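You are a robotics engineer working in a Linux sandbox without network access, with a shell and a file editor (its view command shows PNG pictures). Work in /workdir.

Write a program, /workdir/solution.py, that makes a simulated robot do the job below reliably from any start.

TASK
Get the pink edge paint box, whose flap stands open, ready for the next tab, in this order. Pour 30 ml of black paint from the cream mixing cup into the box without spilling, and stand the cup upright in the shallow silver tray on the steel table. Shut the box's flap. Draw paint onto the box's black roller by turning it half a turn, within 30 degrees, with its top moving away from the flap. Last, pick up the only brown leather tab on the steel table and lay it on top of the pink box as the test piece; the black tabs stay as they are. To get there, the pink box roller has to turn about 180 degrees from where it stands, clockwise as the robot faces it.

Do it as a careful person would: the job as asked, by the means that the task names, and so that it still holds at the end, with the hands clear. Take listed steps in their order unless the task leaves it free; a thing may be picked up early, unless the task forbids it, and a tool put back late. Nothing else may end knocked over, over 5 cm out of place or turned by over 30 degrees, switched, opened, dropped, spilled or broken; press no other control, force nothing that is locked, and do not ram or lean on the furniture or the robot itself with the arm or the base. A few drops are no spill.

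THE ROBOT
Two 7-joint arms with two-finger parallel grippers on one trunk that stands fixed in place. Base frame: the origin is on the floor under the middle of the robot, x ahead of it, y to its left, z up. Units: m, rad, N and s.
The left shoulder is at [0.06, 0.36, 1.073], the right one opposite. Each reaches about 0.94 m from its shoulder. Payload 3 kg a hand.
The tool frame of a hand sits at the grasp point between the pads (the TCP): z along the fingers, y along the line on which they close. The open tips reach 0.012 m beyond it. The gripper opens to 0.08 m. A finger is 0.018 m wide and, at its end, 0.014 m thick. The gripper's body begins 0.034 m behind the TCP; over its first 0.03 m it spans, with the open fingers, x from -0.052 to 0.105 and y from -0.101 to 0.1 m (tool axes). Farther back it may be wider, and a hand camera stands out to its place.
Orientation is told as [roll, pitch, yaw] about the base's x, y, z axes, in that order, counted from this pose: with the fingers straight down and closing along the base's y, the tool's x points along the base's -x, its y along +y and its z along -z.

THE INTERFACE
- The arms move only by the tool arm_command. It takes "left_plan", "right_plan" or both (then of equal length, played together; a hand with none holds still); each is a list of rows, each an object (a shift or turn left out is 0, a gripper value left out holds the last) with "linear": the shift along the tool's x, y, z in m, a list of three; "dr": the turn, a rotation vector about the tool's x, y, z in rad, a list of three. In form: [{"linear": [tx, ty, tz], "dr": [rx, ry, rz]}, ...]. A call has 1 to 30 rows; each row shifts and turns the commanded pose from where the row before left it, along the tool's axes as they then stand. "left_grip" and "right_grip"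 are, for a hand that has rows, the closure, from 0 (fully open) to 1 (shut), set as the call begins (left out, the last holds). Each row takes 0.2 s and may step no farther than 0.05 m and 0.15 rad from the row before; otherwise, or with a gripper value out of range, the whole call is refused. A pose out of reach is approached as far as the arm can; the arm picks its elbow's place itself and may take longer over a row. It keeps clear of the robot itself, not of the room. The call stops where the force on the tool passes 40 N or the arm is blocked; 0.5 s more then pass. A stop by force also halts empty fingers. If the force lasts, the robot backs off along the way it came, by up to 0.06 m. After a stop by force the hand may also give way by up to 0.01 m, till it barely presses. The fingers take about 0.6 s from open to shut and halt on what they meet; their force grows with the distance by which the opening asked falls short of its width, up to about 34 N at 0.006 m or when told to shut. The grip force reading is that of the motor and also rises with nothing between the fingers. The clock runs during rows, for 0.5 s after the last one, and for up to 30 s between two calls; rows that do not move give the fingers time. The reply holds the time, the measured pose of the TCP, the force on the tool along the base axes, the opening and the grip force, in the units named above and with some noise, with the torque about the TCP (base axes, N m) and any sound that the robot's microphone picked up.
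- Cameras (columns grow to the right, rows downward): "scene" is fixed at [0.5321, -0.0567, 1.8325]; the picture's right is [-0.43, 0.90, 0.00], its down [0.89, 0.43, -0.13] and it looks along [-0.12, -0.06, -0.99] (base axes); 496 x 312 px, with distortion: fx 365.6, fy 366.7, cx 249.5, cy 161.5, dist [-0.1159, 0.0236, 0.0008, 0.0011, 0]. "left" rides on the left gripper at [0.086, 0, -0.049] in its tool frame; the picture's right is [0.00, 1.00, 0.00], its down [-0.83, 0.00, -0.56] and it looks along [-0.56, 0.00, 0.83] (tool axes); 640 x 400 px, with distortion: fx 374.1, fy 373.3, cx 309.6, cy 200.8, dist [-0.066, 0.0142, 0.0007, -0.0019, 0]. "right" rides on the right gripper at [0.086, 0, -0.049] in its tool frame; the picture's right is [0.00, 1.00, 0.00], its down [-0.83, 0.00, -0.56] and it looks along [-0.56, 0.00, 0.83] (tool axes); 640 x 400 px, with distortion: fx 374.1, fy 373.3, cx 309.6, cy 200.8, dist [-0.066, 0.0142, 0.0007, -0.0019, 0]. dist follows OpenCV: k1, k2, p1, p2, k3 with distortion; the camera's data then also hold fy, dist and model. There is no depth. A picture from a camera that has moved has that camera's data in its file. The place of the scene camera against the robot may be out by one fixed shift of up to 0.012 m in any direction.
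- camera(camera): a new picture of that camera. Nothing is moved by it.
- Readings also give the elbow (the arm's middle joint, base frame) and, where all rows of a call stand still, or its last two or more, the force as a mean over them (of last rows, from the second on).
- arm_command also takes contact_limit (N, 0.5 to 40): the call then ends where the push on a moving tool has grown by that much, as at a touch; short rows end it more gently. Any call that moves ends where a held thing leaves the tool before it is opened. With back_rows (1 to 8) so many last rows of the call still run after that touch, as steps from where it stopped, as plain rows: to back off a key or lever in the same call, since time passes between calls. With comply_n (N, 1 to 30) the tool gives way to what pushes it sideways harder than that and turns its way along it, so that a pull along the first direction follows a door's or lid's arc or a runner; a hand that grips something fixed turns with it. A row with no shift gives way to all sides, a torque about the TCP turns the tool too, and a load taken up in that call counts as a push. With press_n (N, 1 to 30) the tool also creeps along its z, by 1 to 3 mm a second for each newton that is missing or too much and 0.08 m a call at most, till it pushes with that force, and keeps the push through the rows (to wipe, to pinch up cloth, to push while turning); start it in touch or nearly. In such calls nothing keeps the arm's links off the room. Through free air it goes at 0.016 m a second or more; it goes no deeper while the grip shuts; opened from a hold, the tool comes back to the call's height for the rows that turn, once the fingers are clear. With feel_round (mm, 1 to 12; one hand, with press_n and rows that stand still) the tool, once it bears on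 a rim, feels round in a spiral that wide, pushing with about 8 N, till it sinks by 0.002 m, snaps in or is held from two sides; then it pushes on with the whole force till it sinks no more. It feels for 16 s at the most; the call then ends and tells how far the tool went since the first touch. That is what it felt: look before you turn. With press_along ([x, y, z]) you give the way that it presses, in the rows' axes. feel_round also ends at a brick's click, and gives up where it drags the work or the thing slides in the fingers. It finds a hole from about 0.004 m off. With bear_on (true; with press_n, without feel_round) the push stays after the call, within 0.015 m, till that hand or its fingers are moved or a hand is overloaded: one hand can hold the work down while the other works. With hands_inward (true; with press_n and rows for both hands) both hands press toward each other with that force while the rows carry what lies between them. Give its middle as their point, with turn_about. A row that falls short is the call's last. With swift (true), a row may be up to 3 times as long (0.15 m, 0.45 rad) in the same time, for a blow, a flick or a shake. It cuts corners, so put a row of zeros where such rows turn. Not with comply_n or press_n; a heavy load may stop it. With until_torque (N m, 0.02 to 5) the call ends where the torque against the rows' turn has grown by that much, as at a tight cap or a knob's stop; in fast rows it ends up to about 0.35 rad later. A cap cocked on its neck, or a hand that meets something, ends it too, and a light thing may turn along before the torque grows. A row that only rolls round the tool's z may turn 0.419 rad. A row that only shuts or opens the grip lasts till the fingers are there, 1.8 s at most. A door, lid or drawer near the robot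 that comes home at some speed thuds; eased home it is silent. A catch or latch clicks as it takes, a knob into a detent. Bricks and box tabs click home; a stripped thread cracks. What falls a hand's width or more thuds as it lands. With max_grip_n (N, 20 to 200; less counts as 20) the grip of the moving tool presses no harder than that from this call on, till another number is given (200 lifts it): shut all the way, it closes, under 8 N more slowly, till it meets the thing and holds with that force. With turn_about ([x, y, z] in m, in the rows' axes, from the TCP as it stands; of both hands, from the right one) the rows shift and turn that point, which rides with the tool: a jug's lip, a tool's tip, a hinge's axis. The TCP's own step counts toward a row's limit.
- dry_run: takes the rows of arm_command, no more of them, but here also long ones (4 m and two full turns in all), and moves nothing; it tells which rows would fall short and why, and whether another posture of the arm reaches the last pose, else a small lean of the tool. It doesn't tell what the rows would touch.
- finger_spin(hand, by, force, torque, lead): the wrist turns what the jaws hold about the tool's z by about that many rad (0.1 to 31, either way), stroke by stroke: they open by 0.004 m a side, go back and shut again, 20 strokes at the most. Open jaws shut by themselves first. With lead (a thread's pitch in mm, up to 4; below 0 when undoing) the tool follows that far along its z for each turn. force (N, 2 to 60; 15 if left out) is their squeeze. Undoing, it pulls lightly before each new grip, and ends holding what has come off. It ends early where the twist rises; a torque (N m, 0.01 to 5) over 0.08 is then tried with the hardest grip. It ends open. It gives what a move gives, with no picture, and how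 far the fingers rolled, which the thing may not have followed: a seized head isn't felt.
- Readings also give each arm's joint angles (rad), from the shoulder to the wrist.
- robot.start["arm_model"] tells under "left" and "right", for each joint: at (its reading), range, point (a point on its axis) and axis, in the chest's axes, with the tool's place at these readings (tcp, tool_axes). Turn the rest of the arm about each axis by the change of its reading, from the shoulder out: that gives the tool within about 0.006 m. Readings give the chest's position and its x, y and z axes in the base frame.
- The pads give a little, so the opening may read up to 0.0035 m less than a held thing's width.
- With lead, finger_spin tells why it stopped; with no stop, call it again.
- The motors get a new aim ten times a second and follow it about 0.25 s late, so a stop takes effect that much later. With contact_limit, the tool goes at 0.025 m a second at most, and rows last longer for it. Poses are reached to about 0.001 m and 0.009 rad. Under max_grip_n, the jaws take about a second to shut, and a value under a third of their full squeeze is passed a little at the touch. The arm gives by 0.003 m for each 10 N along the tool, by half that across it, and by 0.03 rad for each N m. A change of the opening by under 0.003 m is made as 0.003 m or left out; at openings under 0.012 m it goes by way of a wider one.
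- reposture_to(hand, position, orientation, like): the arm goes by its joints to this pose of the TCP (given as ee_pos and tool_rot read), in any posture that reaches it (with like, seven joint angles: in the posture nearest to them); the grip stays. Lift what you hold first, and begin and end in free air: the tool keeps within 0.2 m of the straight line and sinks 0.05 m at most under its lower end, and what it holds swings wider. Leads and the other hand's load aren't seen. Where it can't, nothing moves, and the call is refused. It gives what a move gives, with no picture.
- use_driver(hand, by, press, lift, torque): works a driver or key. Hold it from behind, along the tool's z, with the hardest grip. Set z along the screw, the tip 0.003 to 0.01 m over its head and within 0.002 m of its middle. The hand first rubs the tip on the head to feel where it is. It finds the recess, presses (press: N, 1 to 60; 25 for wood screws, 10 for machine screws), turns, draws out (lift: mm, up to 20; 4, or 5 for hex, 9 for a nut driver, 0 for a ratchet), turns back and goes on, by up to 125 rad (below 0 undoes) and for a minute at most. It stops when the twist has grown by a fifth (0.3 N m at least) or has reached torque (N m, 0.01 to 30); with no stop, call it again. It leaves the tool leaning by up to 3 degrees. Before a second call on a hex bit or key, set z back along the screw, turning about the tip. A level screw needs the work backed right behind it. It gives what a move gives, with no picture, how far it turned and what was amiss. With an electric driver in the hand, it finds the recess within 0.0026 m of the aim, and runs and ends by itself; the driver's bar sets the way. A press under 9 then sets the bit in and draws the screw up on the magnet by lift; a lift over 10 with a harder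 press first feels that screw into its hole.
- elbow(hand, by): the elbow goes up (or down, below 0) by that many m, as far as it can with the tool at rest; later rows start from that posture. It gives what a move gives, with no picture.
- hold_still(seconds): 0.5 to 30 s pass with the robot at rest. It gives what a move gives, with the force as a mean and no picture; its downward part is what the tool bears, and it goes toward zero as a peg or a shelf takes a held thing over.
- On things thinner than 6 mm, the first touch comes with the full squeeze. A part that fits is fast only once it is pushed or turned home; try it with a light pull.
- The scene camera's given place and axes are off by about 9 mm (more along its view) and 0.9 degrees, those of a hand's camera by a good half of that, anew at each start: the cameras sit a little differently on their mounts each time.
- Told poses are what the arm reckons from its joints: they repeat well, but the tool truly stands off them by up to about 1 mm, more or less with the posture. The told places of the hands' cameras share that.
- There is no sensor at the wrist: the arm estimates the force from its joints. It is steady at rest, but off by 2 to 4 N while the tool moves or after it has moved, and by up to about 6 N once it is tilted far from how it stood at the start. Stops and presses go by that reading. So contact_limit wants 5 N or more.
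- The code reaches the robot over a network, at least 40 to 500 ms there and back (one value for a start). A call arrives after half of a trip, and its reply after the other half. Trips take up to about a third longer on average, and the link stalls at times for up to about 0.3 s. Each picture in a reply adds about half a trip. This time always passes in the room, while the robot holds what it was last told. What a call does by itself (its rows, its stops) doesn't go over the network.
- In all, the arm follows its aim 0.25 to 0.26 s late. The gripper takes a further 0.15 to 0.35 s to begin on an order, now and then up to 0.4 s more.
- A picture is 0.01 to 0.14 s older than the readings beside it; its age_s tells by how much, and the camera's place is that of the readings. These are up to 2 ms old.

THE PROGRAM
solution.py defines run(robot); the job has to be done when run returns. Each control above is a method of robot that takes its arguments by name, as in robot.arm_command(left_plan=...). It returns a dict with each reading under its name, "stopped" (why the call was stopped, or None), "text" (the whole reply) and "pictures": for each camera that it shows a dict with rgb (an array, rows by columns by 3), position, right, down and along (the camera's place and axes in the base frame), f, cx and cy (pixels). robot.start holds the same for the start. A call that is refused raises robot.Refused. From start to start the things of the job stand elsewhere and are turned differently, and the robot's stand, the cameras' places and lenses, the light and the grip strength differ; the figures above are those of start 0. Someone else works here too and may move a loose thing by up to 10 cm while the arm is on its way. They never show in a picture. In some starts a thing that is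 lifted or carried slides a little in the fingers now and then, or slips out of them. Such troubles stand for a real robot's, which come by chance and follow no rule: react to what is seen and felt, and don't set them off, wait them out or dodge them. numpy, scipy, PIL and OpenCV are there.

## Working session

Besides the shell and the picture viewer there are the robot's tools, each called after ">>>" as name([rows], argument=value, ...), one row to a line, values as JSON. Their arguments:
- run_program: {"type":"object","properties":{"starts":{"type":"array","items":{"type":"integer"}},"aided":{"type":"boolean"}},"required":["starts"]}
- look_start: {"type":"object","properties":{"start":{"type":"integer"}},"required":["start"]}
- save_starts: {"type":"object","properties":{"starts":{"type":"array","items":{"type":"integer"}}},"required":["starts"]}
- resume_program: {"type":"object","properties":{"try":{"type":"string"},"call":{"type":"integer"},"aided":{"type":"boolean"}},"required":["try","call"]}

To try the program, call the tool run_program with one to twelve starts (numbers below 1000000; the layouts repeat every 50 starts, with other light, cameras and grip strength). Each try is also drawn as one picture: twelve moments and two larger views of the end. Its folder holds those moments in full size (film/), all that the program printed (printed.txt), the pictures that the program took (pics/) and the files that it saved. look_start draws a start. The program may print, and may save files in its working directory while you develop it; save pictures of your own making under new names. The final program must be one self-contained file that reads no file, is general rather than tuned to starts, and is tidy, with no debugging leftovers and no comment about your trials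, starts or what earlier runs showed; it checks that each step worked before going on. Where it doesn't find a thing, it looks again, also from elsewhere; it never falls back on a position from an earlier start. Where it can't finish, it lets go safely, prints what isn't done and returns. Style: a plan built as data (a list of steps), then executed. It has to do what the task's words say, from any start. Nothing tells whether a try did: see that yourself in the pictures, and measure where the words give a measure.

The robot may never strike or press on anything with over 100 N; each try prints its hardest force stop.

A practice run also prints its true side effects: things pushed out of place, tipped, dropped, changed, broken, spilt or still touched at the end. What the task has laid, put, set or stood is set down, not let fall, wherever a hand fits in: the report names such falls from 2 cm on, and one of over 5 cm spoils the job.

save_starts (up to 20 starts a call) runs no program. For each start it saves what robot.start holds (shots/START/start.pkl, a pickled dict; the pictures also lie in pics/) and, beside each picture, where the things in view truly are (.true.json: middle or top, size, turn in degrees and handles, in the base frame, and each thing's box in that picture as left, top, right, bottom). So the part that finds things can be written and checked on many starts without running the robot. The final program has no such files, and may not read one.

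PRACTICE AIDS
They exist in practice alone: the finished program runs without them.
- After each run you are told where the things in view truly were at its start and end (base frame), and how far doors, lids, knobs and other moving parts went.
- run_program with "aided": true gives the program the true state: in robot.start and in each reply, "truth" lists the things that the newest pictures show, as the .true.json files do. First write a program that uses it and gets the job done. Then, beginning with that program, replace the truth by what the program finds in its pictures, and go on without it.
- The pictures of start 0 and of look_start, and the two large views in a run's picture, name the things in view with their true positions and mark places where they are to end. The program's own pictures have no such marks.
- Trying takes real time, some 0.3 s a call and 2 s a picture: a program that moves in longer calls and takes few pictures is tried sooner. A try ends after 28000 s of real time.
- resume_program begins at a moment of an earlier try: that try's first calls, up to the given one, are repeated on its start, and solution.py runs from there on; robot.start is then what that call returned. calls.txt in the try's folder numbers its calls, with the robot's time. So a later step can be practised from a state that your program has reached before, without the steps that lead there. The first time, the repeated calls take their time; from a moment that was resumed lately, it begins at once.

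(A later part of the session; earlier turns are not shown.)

View /workdir/tmp/m.png

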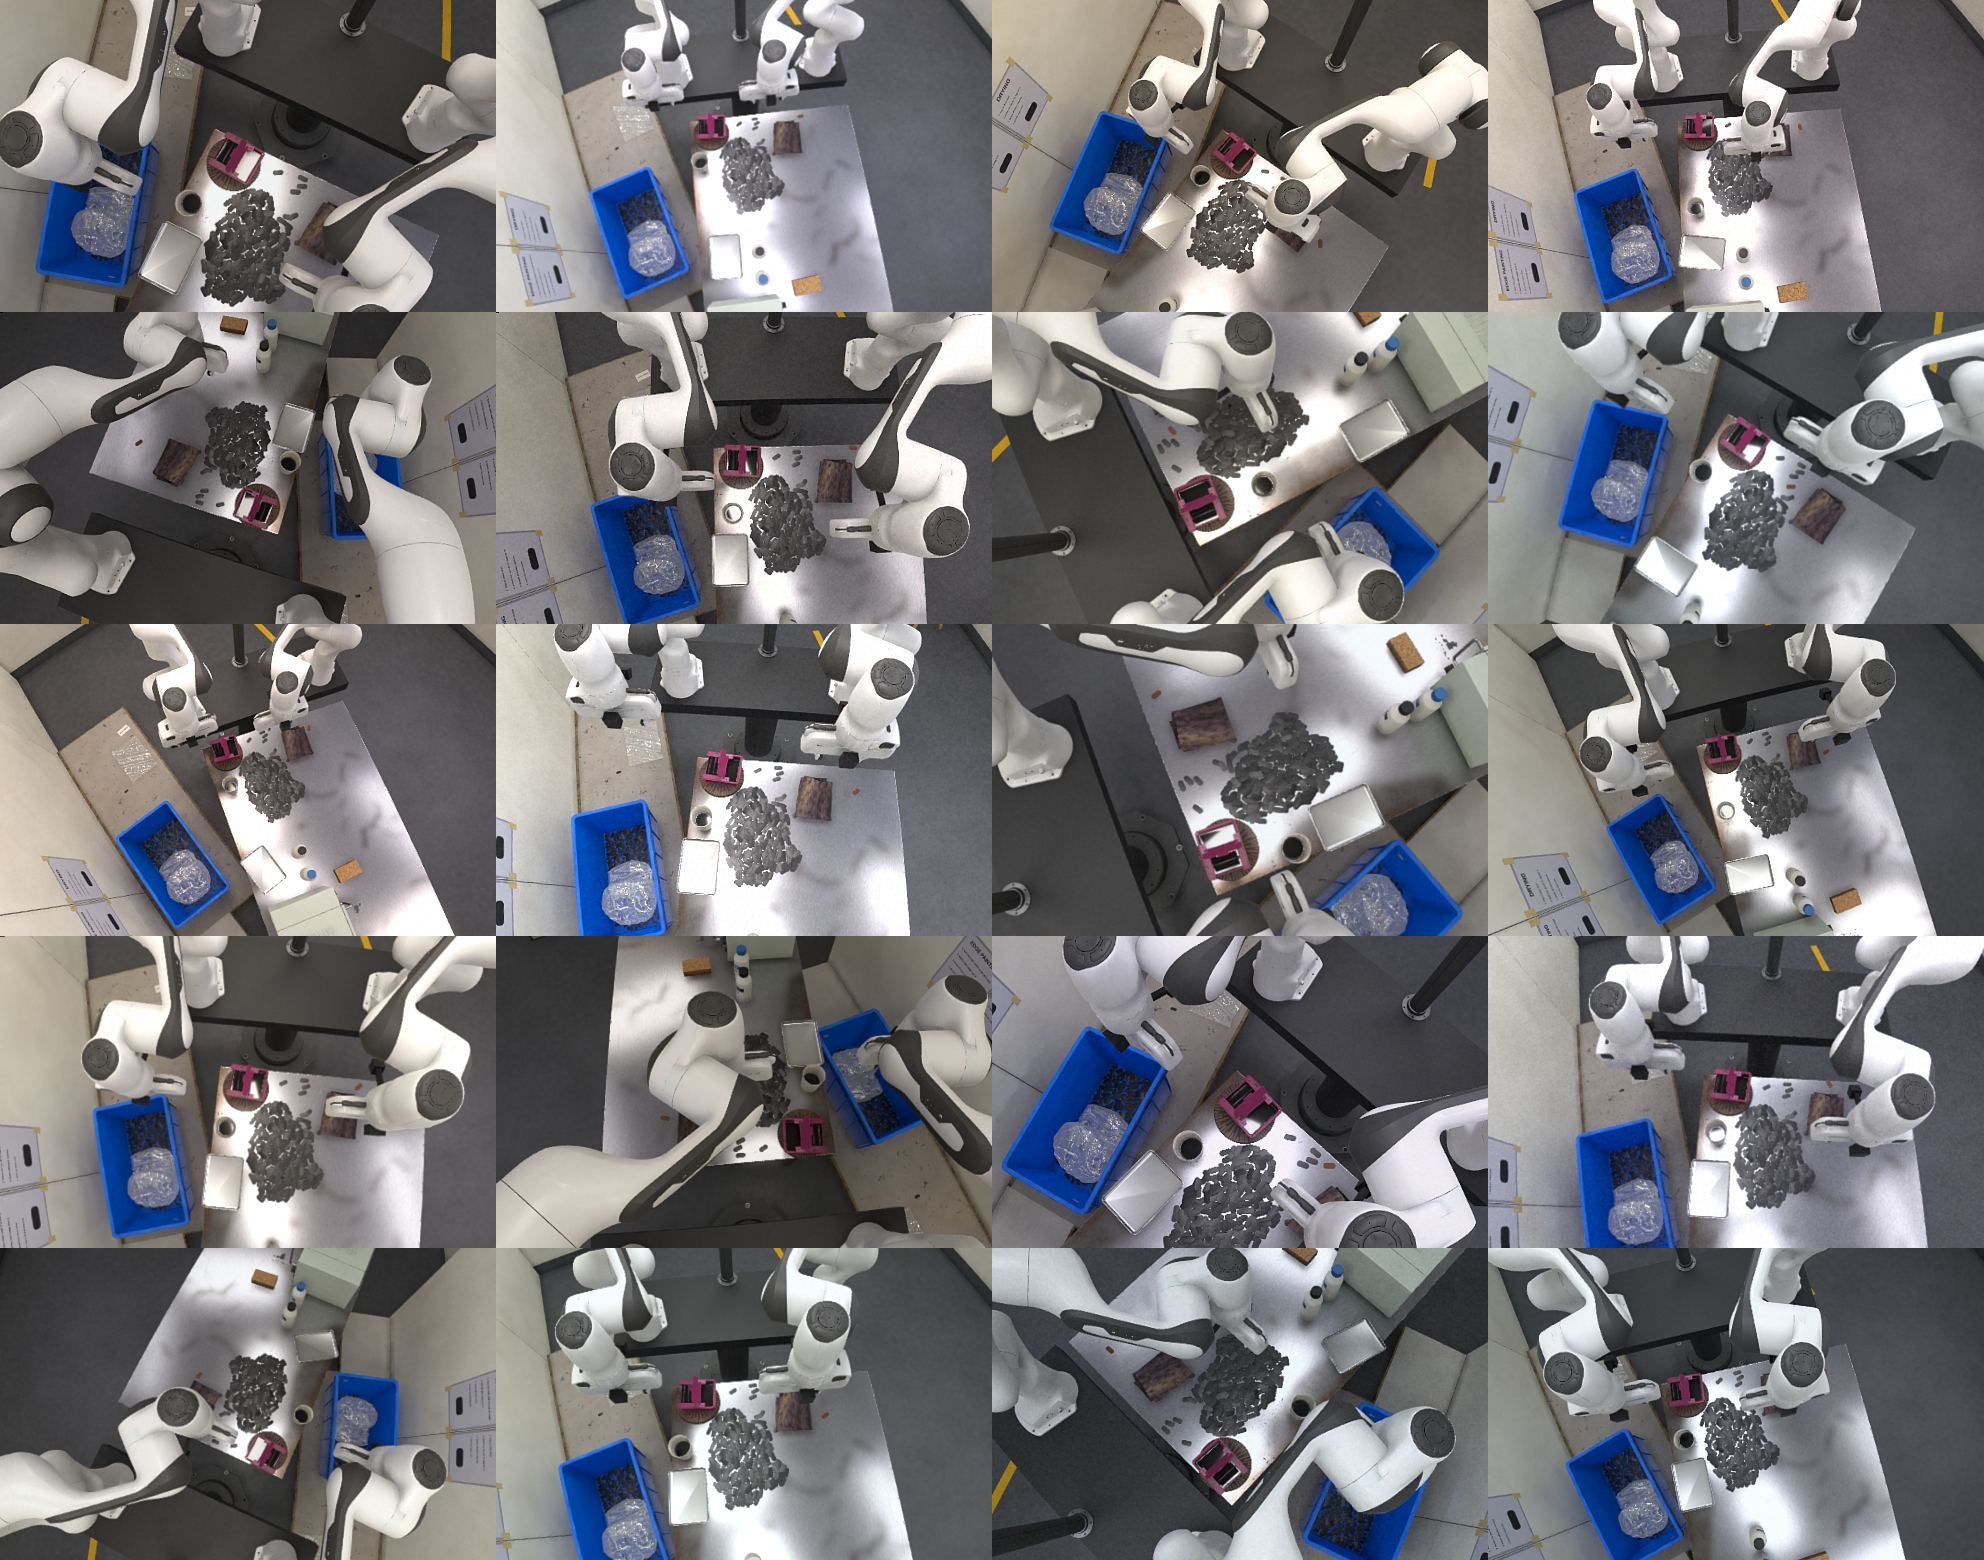

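View /workdir/tmp/s0.png

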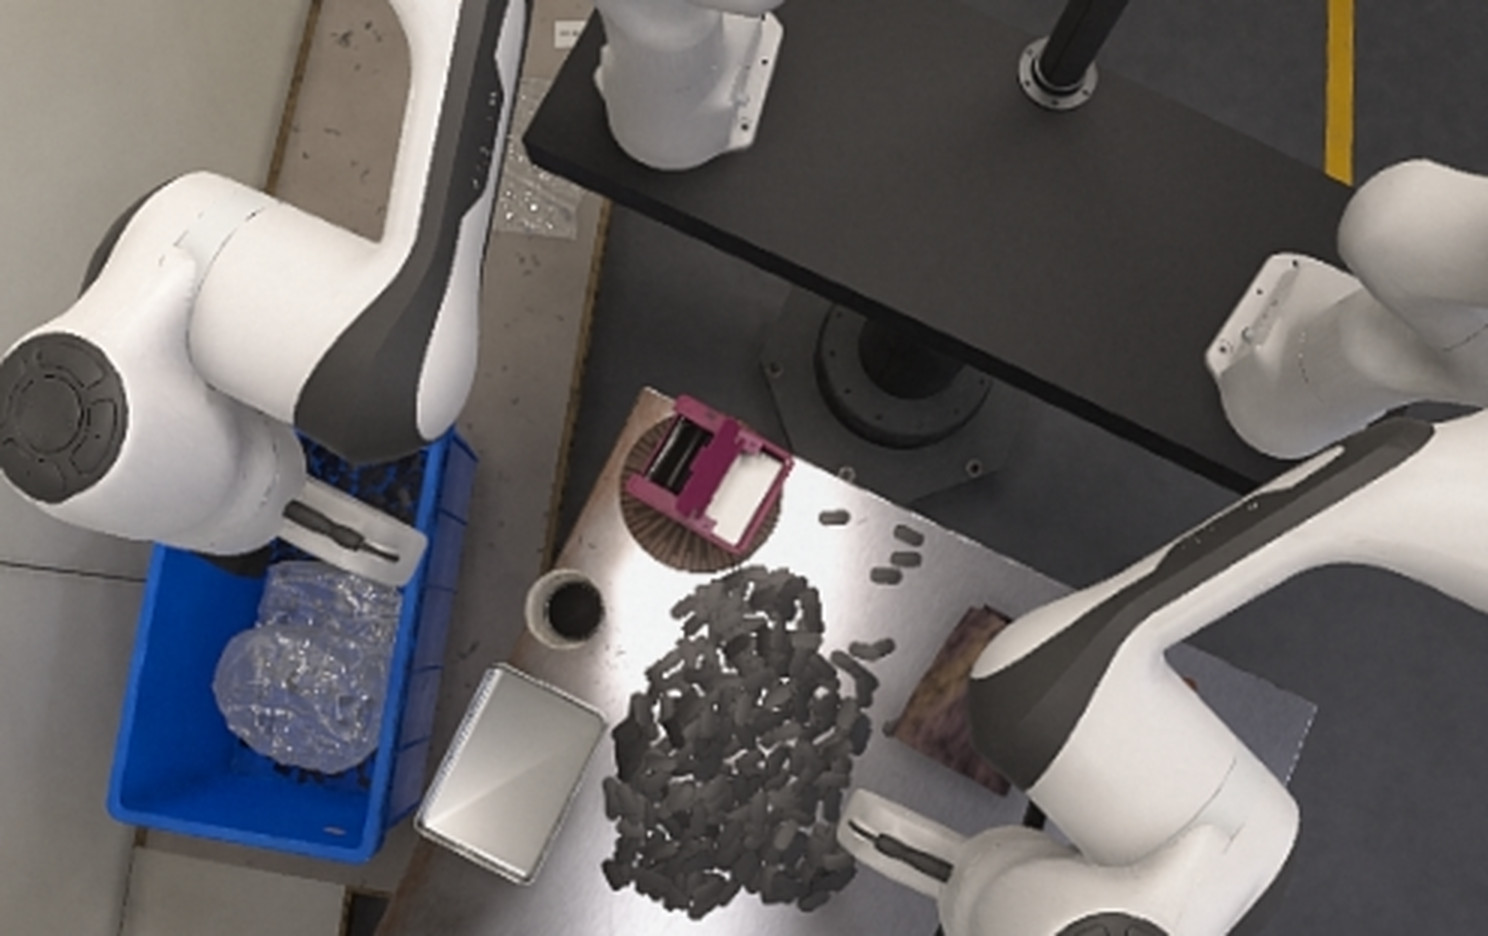

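>>> save_starts(starts=[20,21,22,23,24,25,26,27,28,29,30,31,32,33,34,35,36,37,38,39])

```text
shots/20: start.pkl, pics/000_scene.true.json, pics/000_right.true.json, pics/000_left.true.json
shots/21: start.pkl, pics/000_scene.true.json, pics/000_right.true.json, pics/000_left.true.json
shots/22: start.pkl, pics/000_scene.true.json, pics/000_right.true.json, pics/000_left.true.json
shots/23: start.pkl, pics/000_scene.true.json, pics/000_right.true.json, pics/000_left.true.json
shots/24: start.pkl, pics/000_scene.true.json, pics/000_right.true.json, pics/000_left.true.json
shots/25: start.pkl, pics/000_scene.true.json, pics/000_right.true.json, pics/000_left.true.json
shots/26: start.pkl, pics/000_scene.true.json, pics/000_right.true.json, pics/000_left.true.json
shots/27: start.pkl, pics/000_scene.true.json, pics/000_right.true.json, pics/000_left.true.json
shots/28: start.pkl, pics/000_scene.true.json, pics/000_right.true.json, pics/000_left.true.json
shots/29: start.pkl, pics/000_scene.true.json, pics/000_right.true.json, pics/000_left.true.json
shots/30: start.pkl, pics/000_scene.true.json, pics/000_right.true.json, pics/000_left.true.json
shots/31: start.pkl, pics/000_scene.true.json, pics/000_right.true.json, pics/000_left.true.json
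shots/32: start.pkl, pics/000_scene.true.json, pics/000_right.true.json, pics/000_left.true.json
shots/33: start.pkl, pics/000_scene.true.json, pics/000_right.true.json, pics/000_left.true.json
shots/34: start.pkl, pics/000_scene.true.json, pics/000_right.true.json, pics/000_left.true.json
shots/35: start.pkl, pics/000_scene.true.json, pics/000_right.true.json, pics/000_left.true.json
shots/36: start.pkl, pics/000_scene.true.json, pics/000_right.true.json, pics/000_left.true.json
shots/37: start.pkl, pics/000_scene.true.json, pics/000_right.true.json, pics/000_left.true.json
shots/38: start.pkl, pics/000_scene.true.json, pics/000_right.true.json, pics/000_left.true.json
shots/39: start.pkl, pics/000_scene.true.json, pics/000_right.true.json, pics/000_left.true.json
```

>>> save_starts(starts=[40,41,42,43,44,45,46,47,48,49])

```text
shots/40: start.pkl, pics/000_scene.true.json, pics/000_right.true.json, pics/000_left.true.json
shots/41: start.pkl, pics/000_scene.true.json, pics/000_right.true.json, pics/000_left.true.json
shots/42: start.pkl, pics/000_scene.true.json, pics/000_right.true.json, pics/000_left.true.json
shots/43: start.pkl, pics/000_scene.true.json, pics/000_right.true.json, pics/000_left.true.json
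shots/44: start.pkl, pics/000_scene.true.json, pics/000_right.true.json, pics/000_left.true.json
shots/45: start.pkl, pics/000_scene.true.json, pics/000_right.true.json, pics/000_left.true.json
shots/46: start.pkl, pics/000_scene.true.json, pics/000_right.true.json, pics/000_left.true.json
shots/47: start.pkl, pics/000_scene.true.json, pics/000_right.true.json, pics/000_left.true.json
shots/48: start.pkl, pics/000_scene.true.json, pics/000_right.true.json, pics/000_left.true.json
shots/49: start.pkl, pics/000_scene.true.json, pics/000_right.true.json, pics/000_left.true.json
```

>>> look_start(start=14)

```text
time: 0.0
left_ee_pos: [0.5442, 0.1247, 1.0983]
left_tool_rot: [0.0, 0.0, 0.0]
left_contact_force: [0.0, 0.0, 0.0]
left_ft_torque: [0.0, 0.0, 0.0]
left_opening: 0.08
left_gripper_force: 0.1
left_joint angles: [0.365, -0.047, 0.086, 2.054, 0.005, 1.136, 0.449]
left_elbow: [0.1199, 0.3289, 1.3931]
right_ee_pos: [0.5124, -0.3317, 1.0981]
right_tool_rot: [0.0, 0.0, -0.002]
right_contact_force: [0.0, 0.0, 0.0]
right_ft_torque: [0.0, 0.0, 0.0]
right_opening: 0.08
right_gripper_force: 0.0
right_joint angles: [-0.005, -0.305, 0.063, 2.328, 0.021, 1.117, 0.047]
right_elbow: [0.044, -0.3548, 1.3989]
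chest position: [0.0, -0.0001, 1.073]
chest axes: [[1.0, -0.0002, 0.0], [0.0002, 1.0, 0.0], [0.0, 0.0, 1.0]]
pictures: runs/004_start14/pics/000_scene.png, runs/004_start14/pics/000_right.png, runs/004_start14/pics/000_left.png
```

```bash
cd /workdir; ls . runs runs/*; python3 -c "
import json,glob,pickle
for s in range(50):
    seen={}
    for c in ['scene','left','right']:
        t=json.load(open(f'shots/{s}/pics/000_{c}.true.json'))['things']
        for x in t:
            seen.setdefault((x['name'],tuple(x['centre'])),x)
    d={n:x for (n,c),x in seen.items()}
    b=d['edge paint box'];cu=d.get('mixing cup');tr=d.get('drying tray')
    st=pickle.load(open(f'shots/{s}/start.pkl','rb'))
    sc=st['pictures']['scene']
    print(s,'box',b['centre'][:2],b['yaw'],'cup',cu and cu['centre'][:2],cu and cu['size'],'tray',tr and tr['centre'][:2],tr and tr['yaw'],'flap',d['pink paint box flap']['now'],[n for n in d if n not in ('edge paint box','mixing cup','drying tray','pink paint box flap','pink box roller','leather tab')], 'cam',sc['position'].round(2),round(sc['f']),sc['rgb'].shape[:2], st['pictures']['right']['rgb'].shape[:2],round(st['pictures']['right']['f']))
"
```

```text
.:
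pics
runs
shots
start0
tmp

runs:
004_start14

runs/004_start14:
pics
0 box [0.41, -0.144] -95.0 cup [0.584, -0.207] [0.072, 0.07, 0.09] tray [0.75, -0.195] 0.0 flap 115.0 [] cam [ 0.53 -0.06  1.83] 366 (312, 496) (400, 640) 374
1 box [0.36, -0.194] -95.0 cup [0.521, -0.254] [0.072, 0.07, 0.09] tray [0.921, -0.191] -2.0 flap 115.0 [] cam [ 0.95 -0.11  2.16] 326 (312, 496) (400, 640) 374
2 box [0.41, -0.094] -95.0 cup [0.556, -0.136] [0.072, 0.07, 0.09] tray [0.75, -0.145] 0.0 flap 115.0 ['round bamboo stand'] cam [0.73 0.15 2.17] 389 (312, 496) (400, 640) 374
3 box [0.36, -0.194] -95.0 cup [0.719, -0.224] [0.072, 0.07, 0.09] tray [0.892, -0.215] 80.0 flap 115.0 [] cam [ 1.01 -0.07  2.14] 338 (312, 496) (400, 640) 374
4 box [0.36, -0.094] -95.0 cup [0.547, -0.162] [0.072, 0.07, 0.09] tray [0.7, -0.145] 0.0 flap 115.0 [] cam [ 0.27 -0.11  1.79] 285 (312, 496) (400, 640) 374
5 box [0.41, -0.144] -95.0 cup [0.59, -0.18] [0.072, 0.07, 0.09] tray [0.75, -0.195] 0.0 flap 115.0 [] cam [ 0.6  -0.14  1.81] 300 (312, 496) (400, 640) 374
6 box [0.26, -0.094] -95.0 cup [0.44, -0.13] [0.072, 0.07, 0.09] tray [0.81, -0.133] 2.0 flap 115.0 [] cam [ 0.35 -0.17  1.83] 373 (312, 496) (400, 640) 374
7 box [0.41, -0.144] -95.0 cup [0.568, -0.211] [0.072, 0.07, 0.09] tray [0.893, -0.156] -91.0 flap 115.0 [] cam [ 0.6  -0.07  1.8 ] 311 (312, 496) (400, 640) 374
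8 box [0.31, -0.244] -95.0 cup [0.49, -0.28] [0.072, 0.07, 0.09] tray [0.884, -0.273] -164.0 flap 115.0 [] cam [ 0.88 -0.33  2.21] 323 (312, 496) (400, 640) 374
9 box [0.46, -0.144] -95.0 cup [0.65, -0.194] [0.072, 0.07, 0.09] tray [0.8, -0.195] 0.0 flap 115.0 ['wiping rag'] cam [ 0.88 -0.06  1.77] 302 (312, 496) (400, 640) 374
10 box [0.41, -0.094] -95.0 cup [0.58, -0.162] [0.072, 0.07, 0.09] tray [0.75, -0.145] 0.0 flap 115.0 [] cam [ 0.45 -0.11  1.8 ] 389 (312, 496) (400, 640) 374
11 box [0.41, -0.144] -95.0 cup [0.662, -0.192] [0.072, 0.07, 0.09] tray [0.922, -0.169] -94.0 flap 115.0 ['wiping rag'] cam [ 0.76 -0.15  1.83] 252 (312, 496) (400, 640) 374
12 box [0.41, -0.144] -95.0 cup [0.569, -0.201] [0.072, 0.07, 0.09] tray [0.75, -0.195] 0.0 flap 115.0 ['wiping rag', 'round bamboo stand'] cam [ 0.61 -0.12  1.78] 298 (312, 496) (400, 640) 374
13 box [0.41, -0.194] -95.0 cup [0.593, -0.247] [0.072, 0.07, 0.09] tray [0.75, -0.245] 0.0 flap 115.0 [] cam [0.22 0.   1.76] 316 (312, 496) (400, 640) 374
14 box [0.41, -0.144] -95.0 cup [0.59, -0.18] [0.072, 0.07, 0.09] tray [0.75, -0.195] 0.0 flap 115.0 ['wiping rag'] cam [ 0.61 -0.    1.75] 389 (312, 496) (400, 640) 374
15 box [0.41, -0.144] -95.0 cup [0.579, -0.182] [0.072, 0.07, 0.09] tray [0.75, -0.195] 0.0 flap 115.0 [] cam [ 0.81 -0.1   1.72] 292 (312, 496) (400, 640) 374
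16 box [0.41, -0.144] -95.0 cup [0.606, -0.215] [0.072, 0.07, 0.09] tray [0.92, -0.16] 123.0 flap 115.0 [] cam [ 0.4  -0.09  1.84] 268 (312, 496) (400, 640) 374
17 box [0.41, -0.144] -95.0 cup [0.6, -0.203] [0.072, 0.07, 0.09] tray [0.75, -0.195] 0.0 flap 115.0 ['round bamboo stand', 'wiping rag'] cam [ 0.82 -0.02  1.76] 295 (312, 496) (400, 640) 374
18 box [0.26, -0.194] -95.0 cup [0.552, -0.252] [0.072, 0.07, 0.09] tray [0.835, -0.236] 163.0 flap 115.0 [] cam [ 0.28 -0.28  1.88] 373 (312, 496) (400, 640) 374
19 box [0.41, -0.094] -95.0 cup [0.59, -0.13] [0.072, 0.07, 0.09] tray [0.75, -0.145] 0.0 flap 115.0 [] cam [0.69 0.04 1.85] 294 (312, 496) (400, 640) 374
20 box [0.36, -0.194] -95.0 cup [0.54, -0.23] [0.072, 0.07, 0.09] tray [0.888, -0.231] 175.0 flap 115.0 [] cam [ 0.39 -0.03  1.84] 257 (312, 496) (400, 640) 374
21 box [0.46, -0.094] -95.0 cup [0.612, -0.133] [0.072, 0.07, 0.09] tray [0.8, -0.145] 0.0 flap 115.0 ['wiping rag'] cam [0.64 0.05 1.78] 371 (312, 496) (400, 640) 374
22 box [0.41, -0.194] -95.0 cup [0.581, -0.264] [0.072, 0.07, 0.09] tray [0.75, -0.245] 0.0 flap 115.0 ['wiping rag'] cam [0.29 0.06 2.14] 389 (312, 496) (400, 640) 374
23 box [0.36, -0.194] -95.0 cup [0.513, -0.232] [0.072, 0.07, 0.09] tray [0.888, -0.219] -10.0 flap 115.0 [] cam [ 0.89 -0.14  1.8 ] 257 (312, 496) (400, 640) 374
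24 box [0.46, -0.144] -95.0 cup [0.783, -0.19] [0.072, 0.07, 0.09] tray [0.932, -0.143] -89.0 flap 115.0 [] cam [ 0.96 -0.11  1.74] 256 (312, 496) (400, 640) 374
25 box [0.46, -0.194] -95.0 cup [0.646, -0.264] [0.072, 0.07, 0.09] tray [0.8, -0.245] 0.0 flap 115.0 [] cam [ 0.78 -0.2   1.75] 273 (312, 496) (400, 640) 374
26 box [0.41, -0.144] -95.0 cup [0.59, -0.18] [0.072, 0.07, 0.09] tray [0.75, -0.195] 0.0 flap 115.0 [] cam [ 0.63 -0.18  1.77] 278 (312, 496) (400, 640) 374
27 box [0.36, -0.194] -95.0 cup [0.55, -0.263] [0.072, 0.07, 0.09] tray [0.7, -0.245] 0.0 flap 115.0 [] cam [ 0.64 -0.23  1.79] 289 (312, 496) (400, 640) 374
28 box [0.41, -0.144] -95.0 cup [0.587, -0.222] [0.072, 0.07, 0.09] tray [0.75, -0.195] 0.0 flap 115.0 ['round bamboo stand', 'wiping rag'] cam [ 0.21 -0.07  1.78] 326 (312, 496) (400, 640) 374
29 box [0.36, -0.144] -95.0 cup [0.516, -0.187] [0.072, 0.07, 0.09] tray [0.7, -0.195] 0.0 flap 115.0 [] cam [ 0.75 -0.11  1.74] 272 (312, 496) (400, 640) 374
30 box [0.36, -0.194] -95.0 cup [0.523, -0.247] [0.072, 0.07, 0.09] tray [0.7, -0.245] 0.0 flap 115.0 [] cam [ 0.19 -0.11  1.74] 315 (312, 496) (400, 640) 374
31 box [0.41, -0.144] -95.0 cup [0.571, -0.198] [0.072, 0.07, 0.09] tray [0.75, -0.195] 0.0 flap 115.0 [] cam [ 0.33 -0.04  1.79] 308 (312, 496) (400, 640) 374
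32 box [0.36, -0.194] -95.0 cup [0.559, -0.265] [0.072, 0.07, 0.09] tray [0.801, -0.234] 0.0 flap 115.0 ['round bamboo stand'] cam [ 0.18 -0.19  1.81] 332 (312, 496) (400, 640) 374
33 box [0.36, -0.144] -95.0 cup [0.545, -0.194] [0.072, 0.07, 0.09] tray [0.7, -0.195] 0.0 flap 115.0 [] cam [ 0.46 -0.14  1.8 ] 389 (312, 496) (400, 640) 374
34 box [0.46, -0.194] -95.0 cup [0.609, -0.253] [0.072, 0.07, 0.09] tray [0.8, -0.245] 0.0 flap 115.0 ['wiping rag'] cam [ 0.84 -0.18  1.77] 291 (312, 496) (400, 640) 374
35 box [0.41, -0.144] -95.0 cup [0.596, -0.202] [0.072, 0.07, 0.09] tray [0.75, -0.195] 0.0 flap 115.0 ['round bamboo stand'] cam [ 0.59 -0.02  1.81] 268 (312, 496) (400, 640) 374
36 box [0.41, -0.194] -95.0 cup [0.573, -0.26] [0.072, 0.07, 0.09] tray [0.75, -0.245] 0.0 flap 115.0 ['round bamboo stand'] cam [ 0.36 -0.32  1.75] 362 (312, 496) (400, 640) 374
37 box [0.46, -0.194] -95.0 cup [0.64, -0.23] [0.072, 0.07, 0.09] tray [0.8, -0.245] 0.0 flap 115.0 ['wiping rag'] cam [ 0.79 -0.03  1.81] 307 (312, 496) (400, 640) 374
38 box [0.36, -0.144] -95.0 cup [0.656, -0.203] [0.072, 0.07, 0.09] tray [0.853, -0.153] -104.0 flap 115.0 [] cam [ 0.88 -0.    2.17] 344 (312, 496) (400, 640) 374
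39 box [0.36, -0.094] -95.0 cup [0.527, -0.151] [0.072, 0.07, 0.09] tray [0.7, -0.145] 0.0 flap 115.0 [] cam [0.62 0.06 1.8 ] 298 (312, 496) (400, 640) 374
40 box [0.36, -0.194] -95.0 cup [0.54, -0.23] [0.072, 0.07, 0.09] tray [0.7, -0.245] 0.0 flap 115.0 [] cam [ 0.2  -0.04  1.78] 318 (312, 496) (400, 640) 374
41 box [0.46, -0.094] -95.0 cup [0.64, -0.13] [0.072, 0.07, 0.09] tray [0.8, -0.145] 0.0 flap 115.0 ['wiping rag'] cam [ 0.48 -0.02  1.76] 389 (312, 496) (400, 640) 374
42 box [0.41, -0.244] -95.0 cup [0.59, -0.28] [0.072, 0.07, 0.09] tray [0.75, -0.295] 0.0 flap 115.0 ['wiping rag'] cam [ 0.78 -0.24  1.75] 285 (312, 496) (400, 640) 374
43 box [0.36, -0.194] -95.0 cup [0.577, -0.228] [0.072, 0.07, 0.09] tray [0.879, -0.225] 156.0 flap 115.0 [] cam [ 0.37 -0.07  1.88] 276 (312, 496) (400, 640) 374
44 box [0.26, -0.194] -95.0 cup [0.425, -0.247] [0.072, 0.07, 0.09] tray [0.791, -0.176] -9.0 flap 115.0 [] cam [ 0.69 -0.01  2.18] 334 (312, 496) (400, 640) 374
45 box [0.41, -0.144] -95.0 cup [0.59, -0.18] [0.072, 0.07, 0.09] tray [0.75, -0.195] 0.0 flap 115.0 ['wiping rag'] cam [ 0.66 -0.09  1.75] 270 (312, 496) (400, 640) 374
46 box [0.41, -0.094] -95.0 cup [0.59, -0.13] [0.072, 0.07, 0.09] tray [0.75, -0.145] 0.0 flap 115.0 ['wiping rag'] cam [0.3  0.09 1.79] 300 (312, 496) (400, 640) 374
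47 box [0.46, -0.144] -95.0 cup [0.622, -0.196] [0.072, 0.07, 0.09] tray [0.8, -0.195] 0.0 flap 115.0 [] cam [ 0.6  -0.06  1.81] 276 (312, 496) (400, 640) 374
48 box [0.41, -0.194] -95.0 cup [0.606, -0.254] [0.072, 0.07, 0.09] tray [0.912, -0.221] -90.0 flap 115.0 ['round bamboo stand'] cam [ 0.82 -0.03  1.84] 291 (312, 496) (400, 640) 374
49 box [0.36, -0.194] -95.0 cup [0.549, -0.26] [0.072, 0.07, 0.09] tray [0.7, -0.245] 0.0 flap 115.0 [] cam [ 0.57 -0.05  1.81] 298 (312, 496) (400, 640) 374
```

View /workdir/runs/004_start14/pics/000_scene.png

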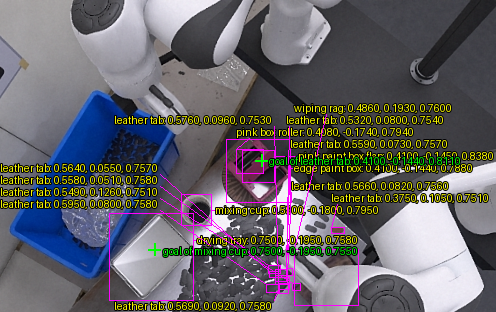

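```bash
mkdir -p /workdir/dev; cd /workdir; cat > dev/base.py <<'EOF'
import math, time, json, pickle
import numpy as np
import cv2
from scipy.spatial.transform import Rotation as Rot

R0 = np.diag([-1.0, 1.0, -1.0])

def rpy_to_R(rpy):
    return Rot.from_euler('xyz', rpy).as_matrix() @ R0

def R_to_rpy(R):
    return Rot.from_matrix(R @ R0.T).as_euler('xyz')

def rotv(v):
    return Rot.from_rotvec(np.asarray(v, float)).as_matrix()

def unit(v):
    v = np.asarray(v, float)
    return v / np.linalg.norm(v)

def frame(z, y):
    z = unit(z); y = np.asarray(y, float); y = unit(y - z * (y @ z))
    return np.column_stack([np.cross(y, z), y, z])

class Bot:
    def __init__(s, robot):
        s.r = robot
        s.last = robot.start
        s.cmd = {h: s.pose(h) for h in ('left', 'right')}
    def pose(s, h):
        return np.array(s.last[h + '_ee_pos']), rpy_to_R(s.last[h + '_tool_rot'])
    def rows(s, p0, R0_, p1, R1, step=0.04, turn=0.13):
        rv = Rot.from_matrix(R0_.T @ R1).as_rotvec()
        n = max(1, math.ceil(np.linalg.norm(p1 - p0) / step), math.ceil(np.linalg.norm(rv) / turn))
        out = []
        R = R0_
        for i in range(n):
            out.append({'linear': (R.T @ (p1 - p0) / n).tolist(), 'dr': (rv / n).tolist()})
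            R = R @ rotv(rv / n)
        return out
    def move(s, h, p, R=None, grip=None, step=0.04, turn=0.13, **kw):
        p0, Ra = s.pose(h)
        R = Ra if R is None else R
        rows = s.rows(p0, Ra, np.array(p, float), R, step, turn)
        while rows:
            a = {h + '_plan': rows[:30]}
            if grip is not None: a[h + '_grip'] = grip
            s.last = s.r.arm_command(**a, **kw)
            rows = rows[30:]
            if s.last['stopped']:
                print('stopped', s.last['stopped']); break
        p1, R1 = s.pose(h)
        print('move', h, 't', s.last['time'], p1.round(4), 'err', (p1 - p).round(4), np.linalg.norm(Rot.from_matrix(R1.T @ R).as_rotvec()).round(3), 'F', s.last[h + '_contact_force'], 'open', s.last[h+'_opening'], 'q', s.last[h + '_joint angles'])
        return s.last
    def look(s, h, target, d, dirn, y=(0, 1, 0)):
        """put the camera of hand h at distance d from target, looking along dirn"""
        dirn = unit(dirn)
        C = frame(dirn, y)
        a = math.atan2(0.5623, 0.827)
        R = C @ rotv([0, a, 0])
        cam = np.array(target) - d * dirn
        p = cam - R @ np.array([0.086, 0, -0.049])
        return p, R
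EOF
cat dev/base.py > solution.py; cat >> solution.py <<'EOF'

def run(robot):
    b = Bot(robot)
    T = {t['name']: t for t in robot.start['truth']} if isinstance(robot.start['truth'], list) else robot.start['truth']
    print(type(robot.start['truth']), str(robot.start['truth'])[:3000])
    box = np.array([0.41, -0.144, 0.80])
    cup = np.array([0.584, -0.207, 0.80])
    r = b.move('left', [0.45, 0.35, 1.1])
    print(r['text']); print(r.keys(), r['pictures'].keys())
    for tgt, d, dirn, y in [(box, 0.25, (0, 0, -1), (0, 1, 0)), (box, 0.2, (0.56, 0, -0.83), (0, 1, 0)), (box, 0.22, (0, -0.6, -0.8), (1, 0, 0)), (box, 0.22, (0, 0.7, -0.7), (-1, 0, 0)),  (box, 0.22, (-0.5, 0.0, -0.8), (0, 1, 0)), (cup, 0.25, (0, 0, -1), (0, 1, 0))]:
        p, R = b.look('right', tgt, d, dirn, y)
        print(p, R_to_rpy(R))
        b.move('right', p + [0, 0, 0.05], R)
        b.move('right', p, R)
        r = robot.camera(camera='right')
    print(r['text'])
    robot.camera(camera='scene')
EOF
```

```text
(no output)
```

>>> run_program(starts=[0], aided=true)

```text
start 0: the program ran to its end; ended at 28 s after 20 calls; force stops 0; side effects: none; picture: runs/005_start0/film.png
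truly, at the start (base frame, m): mixing cup middle [0.584, -0.207, 0.795], turned 48.0 degrees; edge paint box middle [0.41, -0.144, 0.788], turned -95.0 degrees; drying tray middle [0.75, -0.195, 0.758], turned 0.0 degrees; pink paint box flap middle [0.41, -0.145, 0.838], turned to 115.0 degrees (shut 0.0, open 115.0); pink box roller middle [0.408, -0.174, 0.794], turned to 0.0 degrees (shut 0.0, open 360.0); leather tab middle [0.622, 0.09, 0.758], turned -68.0 degrees; leather tab middle [0.595, 0.08, 0.758], turned -39.0 degrees; leather tab middle [0.611, 0.09, 0.756], turned 33.0 degrees; leather tab middle [0.569, 0.092, 0.758], turned 1.0 degrees; leather tab middle [0.689, 0.126, 0.758], turned -51.0 degrees; leather tab middle [0.672, 0.112, 0.756], turned -4.0 degrees; leather tab middle [0.644, 0.098, 0.754], turned 14.0 degrees; leather tab middle [0.677, 0.121, 0.755], turned 25.0 degrees; leather tab middle [0.612, 0.094, 0.752], turned 7.0 degrees; leather tab middle [0.576, 0.096, 0.753], turned 3.0 degrees; leather tab middle [0.566, 0.082, 0.756], turned -33.0 degrees
truly, at the end (base frame, m): mixing cup middle [0.584, -0.207, 0.795], turned 48.0 degrees; edge paint box middle [0.41, -0.144, 0.788], turned -95.0 degrees; drying tray middle [0.75, -0.195, 0.758], turned 0.0 degrees; pink paint box flap middle [0.41, -0.145, 0.838], turned to 115.0 degrees (shut 0.0, open 115.0); pink box roller middle [0.408, -0.174, 0.794], turned to 0.0 degrees (shut 0.0, open 360.0); leather tab middle [0.392, 0.368, 0.751], turned 106.0 degrees; leather tab middle [0.641, -0.107, 0.764], turned 36.0 degrees; leather tab middle [0.642, -0.113, 0.76], turned 22.0 degrees; leather tab middle [0.665, -0.115, 0.761], turned -21.0 degrees; leather tab middle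 [0.643, -0.108, 0.759], turned -10.0 degrees; leather tab middle [0.649, -0.111, 0.756], turned 21.0 degrees; leather tab middle [0.651, -0.106, 0.755], turned 4.0 degrees; leather tab middle [0.61, -0.107, 0.754], turned 63.0 degrees; leather tab middle [0.673, -0.105, 0.758], turned -54.0 degrees; leather tab middle [0.661, -0.112, 0.752], turned -7.0 degrees; leather tab middle [0.62, -0.106, 0.752], turned 8.0 degrees
truly, parts that move: pink paint box flap turns from 0 (shut) to 115 (open) degrees: 115 at the start, 115 to 115 on the way, 115 at the end; pink box roller turns from 0 (shut) to 360 (open) degrees: 0 at the start, 0 to 0 on the way, 0 at the end
s z of", 'chest position', 'chest axes', 'truth', 'pictures']) dict_keys([])
[ 0.4535669 -0.144      0.9611241] [0.         0.59712705 0.        ]
move right t 4.2 [ 0.4529 -0.1432  1.0121] err [-0.0007  0.0008  0.001 ] 0.008 F [-1.7, 0.6, -0.1] open 0.0802 q [0.209, 0.106, 0.202, 2.066, 0.201, 1.524, 0.349]
move right t 5.4 [ 0.4543 -0.1445  0.9602] err [ 0.0007 -0.0005 -0.0009] 0.011 F [-2.6, -0.3, 0.1] open 0.0802 q [0.208, 0.183, 0.199, 2.112, 0.206, 1.412, 0.325]
[ 0.38396355 -0.144       0.91648495] [0.         0.00358433 0.        ]
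move right t 7.5 [ 0.3841 -0.1438  0.9666] err [0.0001 0.0002 0.0001] 0.006 F [-0.9, -0.8, -0.5] open 0.0802 q [0.291, -0.332, 0.312, 2.707, 0.141, 0.757, 0.482]
move right t 8.6 [ 0.3839 -0.1441  0.9163] err [-0.0001 -0.0001 -0.0002] 0.006 F [-2.4, 0.7, 1.9] open 0.0802 q [0.278, -0.197, 0.328, 2.745, 0.126, 0.592, 0.492]
[ 0.41       -0.10017906  0.93103942] [ 0.         -0.04637406 -1.57079633]
move right t 12.5 [ 0.4095 -0.1003  0.9812] err [-0.0005 -0.0001  0.0002] 0.006 F [0.0, -1.5, -0.2] open 0.0802 q [-0.143, -0.272, 0.798, 2.531, 0.204, 0.845, 2.066]
move right t 13.7 [ 0.4095 -0.0996  0.9312] err [-0.0005  0.0006  0.0002] 0.004 F [-3.4, -0.1, 0.7] open 0.0802 q [-0.424, -0.183, 1.094, 2.571, 0.202, 0.696, 2.075]
[ 0.41       -0.20591229  0.92352519] [ 0.         -0.18827112  1.57079633]
move right t 16.6 [ 0.4105 -0.1305  0.943 ] err [ 0.0005  0.0754 -0.0305] 2.267 F [-2.4, 0.8, -0.8] open 0.0802 q [-1.056, -1.721, 1.323, 2.452, 1.443, 1.929, 2.072]
move right t 17.5 [ 0.411  -0.1312  0.9433] err [0.001  0.0747 0.0198] 2.267 F [-2.8, -0.2, -0.8] open 0.0802 q [-1.058, -1.719, 1.323, 2.452, 1.442, 1.927, 2.068]
[ 0.51644029 -0.144       0.88810261] [0.         1.15572636 0.        ]
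move right t 22.6 [ 0.5158 -0.1454  0.9383] err [-0.0006 -0.0014  0.0002] 0.003 F [-0.9, -1.9, -0.5] open 0.0802 q [-2.149, -1.119, 2.059, 1.335, 0.812, 2.403, -0.188]
move right t 23.8 [ 0.5162 -0.1433  0.8875] err [-0.0002  0.0007 -0.0006] 0.005 F [-2.6, -1.0, 0.9] open 0.0802 q [-2.166, -1.192, 2.098, 1.328, 0.859, 2.342, -0.187]
[ 0.6275669 -0.207      0.9611241] [0.         0.59712705 0.        ]
move right t 25.9 [ 0.6277 -0.2066  1.0125] err [0.0001 0.0004 0.0014] 0.009 F [-1.9, -0.1, -0.5] open 0.0802 q [-2.15, -1.026, 1.838, 1.309, 0.834, 2.065, -0.243]
move right t 27.0 [ 0.6273 -0.2069  0.9601] err [-0.0003  0.0001 -0.001 ] 0.008 F [-2.5, -1.9, -0.7] open 0.0802 q [-2.14, -1.079, 1.876, 1.372, 0.867, 1.984, -0.271]
taken
```

```bash
cd /workdir; ls runs/005_start0 runs/005_start0/*/; head -c 5000 runs/005_start0/printed.txt | tail -c 2600; cat runs/005_start0/calls.txt | cut -c1-200
cat > dev/mont.py <<'EOF'
import sys
from PIL import Image
out=sys.argv[1]; cols=int(sys.argv[2]); sc=float(sys.argv[3]); fs=sys.argv[4:]
ims=[Image.open(f).convert('RGB') for f in fs]
ims=[i.resize((int(i.width*sc),int(i.height*sc)),Image.LANCZOS) for i in ims]
w=max(i.width for i in ims);h=max(i.height for i in ims)
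m=Image.new('RGB',(w*cols,h*((len(ims)+cols-1)//cols)))
for k,i in enumerate(ims): m.paste(i,((k%cols)*w,(k//cols)*h))
m.save(out)
EOF
python3 dev/mont.py tmp/m.png 2 1.3 runs/005_start0/pics/*right.png
```

```text
runs/005_start0:
calls.txt
film
film.png
pics
printed.txt
solution.py

runs/005_start0/film/:
00_0s.png
01_5s.png
02_5s.png
03_13s.png
04_13s.png
05_18s.png
06_18s.png
07_24s.png
08_24s.png
09_28s.png
10_28s.png
11_28s.png

runs/005_start0/pics/:
000_left.json
000_left.png
000_right.json
000_right.png
000_scene.json
000_scene.png
005_right.json
005_right.png
008_right.json
008_right.png
012_right.json
012_right.png
015_right.json
015_right.png
020_right.json
020_right.png
023_right.json
023_right.png
024_scene.json
024_scene.png
4, 0.758]}]
move left t 2.1 [0.4495 0.3496 1.0995] err [-0.0005 -0.0004 -0.0005] 0.003 F [0.5, -1.0, 1.3] open 0.0802 q [0.11, -0.515, -0.075, 2.506, -0.038, 1.145, 0.058]
time: 2.1
left_ee_pos: [0.4495, 0.3496, 1.0995]
left_tool_rot: [-0.002, -0.002, -0.002]
left_contact_force: [0.5, -1.0, 1.3]
left_ft_torque: [0.18, -0.07, 0.08]
left_opening: 0.0802
left_gripper_force: 0.1
left_joint angles: [0.11, -0.515, -0.075, 2.506, -0.038, 1.145, 0.058]
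left_elbow: [-0.023, 0.3748, 1.3891]
right_ee_pos: [0.5868, -0.3518, 1.128]
right_tool_rot: [0.0, 0.0, 0.0]
right_contact_force: [-2.1, -0.9, 0.8]
right_ft_torque: [0.08, -0.09, 0.08]
right_opening: 0.0802
right_gripper_force: 0.1
right_joint angles: [0.016, -0.099, 0.0, 2.037, 0.0, 1.206, 0.016]
right_elbow: [0.111, -0.3591, 1.3961]
left joints allow a turn about the tool's z of: [4.712, -2.967]
chest position: [0.0003, -0.0001, 1.0731]
chest axes: [[1.0, 0.0001, -0.0002], [-0.0001, 1.0, 0.0002], [0.0002, -0.0002, 1.0]]
dict_keys(['stopped', 'text', 'time', 'left_ee_pos', 'left_tool_rot', 'left_contact_force', 'left_ft_torque', 'left_opening', 'left_gripper_force', 'left_joint angles', 'left_elbow', 'right_ee_pos', 'right_tool_rot', 'right_contact_force', 'right_ft_torque', 'right_opening', 'right_gripper_force', 'right_joint angles', 'right_elbow', "left joints allow a turn about the tool's z of", 'chest position', 'chest axes', 'truth', 'pictures']) dict_keys([])
[ 0.4535669 -0.144      0.9611241] [0.         0.59712705 0.        ]
move right t 4.2 [ 0.4529 -0.1432  1.0121] err [-0.0007  0.0008  0.001 ] 0.008 F [-1.7, 0.6, -0.1] open 0.0802 q [0.209, 0.106, 0.202, 2.066, 0.201, 1.524, 0.349]
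move right t 5.4 [ 0.4543 -0.1445  0.9602] err [ 0.0007 -0.0005 -0.0009] 0.011 F [-2.6, -0.3, 0.1] open 0.0802 q [0.208, 0.183, 0.199, 2.112, 0.206, 1.412, 0.325]
[ 0.38396355 -0.144       0.91648495] [0.         0.00358433 0.        ]
move right t 7.5 [ 0.3841 -0.1438  0.9666] err [0.0001 0.0002 0.0001] 0.006 F [-0.9, -0.8, -0.5] open 0.0802 q [0.291, -0.332, 0.312, 2.707, 0.141, 0.757, 0.482]
move right t 8.6 [ 0.3839 -0.1441  0.9163] err [-0.0001 -0.0001 -0.0002] 0.006 F [-2.4, 0.7, 1.9] open 0.0802 q [0.278, -0.197, 0.328, 2.745, 0.126, 0.592, 0.492]
[ 0.41       -0.10017906  0.93103942] [ 0.         -0.04637406 -1.57079633]
move right t 12.5 [ 0.4095 -0.1003  0.9812] err [-0.0005 -0.0001  0.0002] 0.006 F [0.0, -1.5, -0.2] open 0.0802 q [-0.143, -0.272, 0.798, 2.531, 0.204, 0.845, 2.066]
move right t 13.7 [ 0.4095 -0.0996  0.9312] err [-0.0005  0.0006  0.0002] 0.004 F [-3.4, -0.1, 0.7] open 0.0802 q [-0.424, -0.183, 1.01 2.1 s arm_command
2 4.2 s arm_command
3 5.4 s arm_command
4 5.6 s camera
5 7.5 s arm_command
6 8.6 s arm_command
7 8.9 s camera
8 12.5 s arm_command
9 13.7 s arm_command
10 13.9 s camera
11 16.6 s arm_command
12 17.5 s arm_command
13 17.7 s camera
14 22.6 s arm_command
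15 23.8 s arm_command
16 24.0 s camera
17 25.9 s arm_command
18 27.0 s arm_command
19 27.2 s camera
20 27.6 s camera
```

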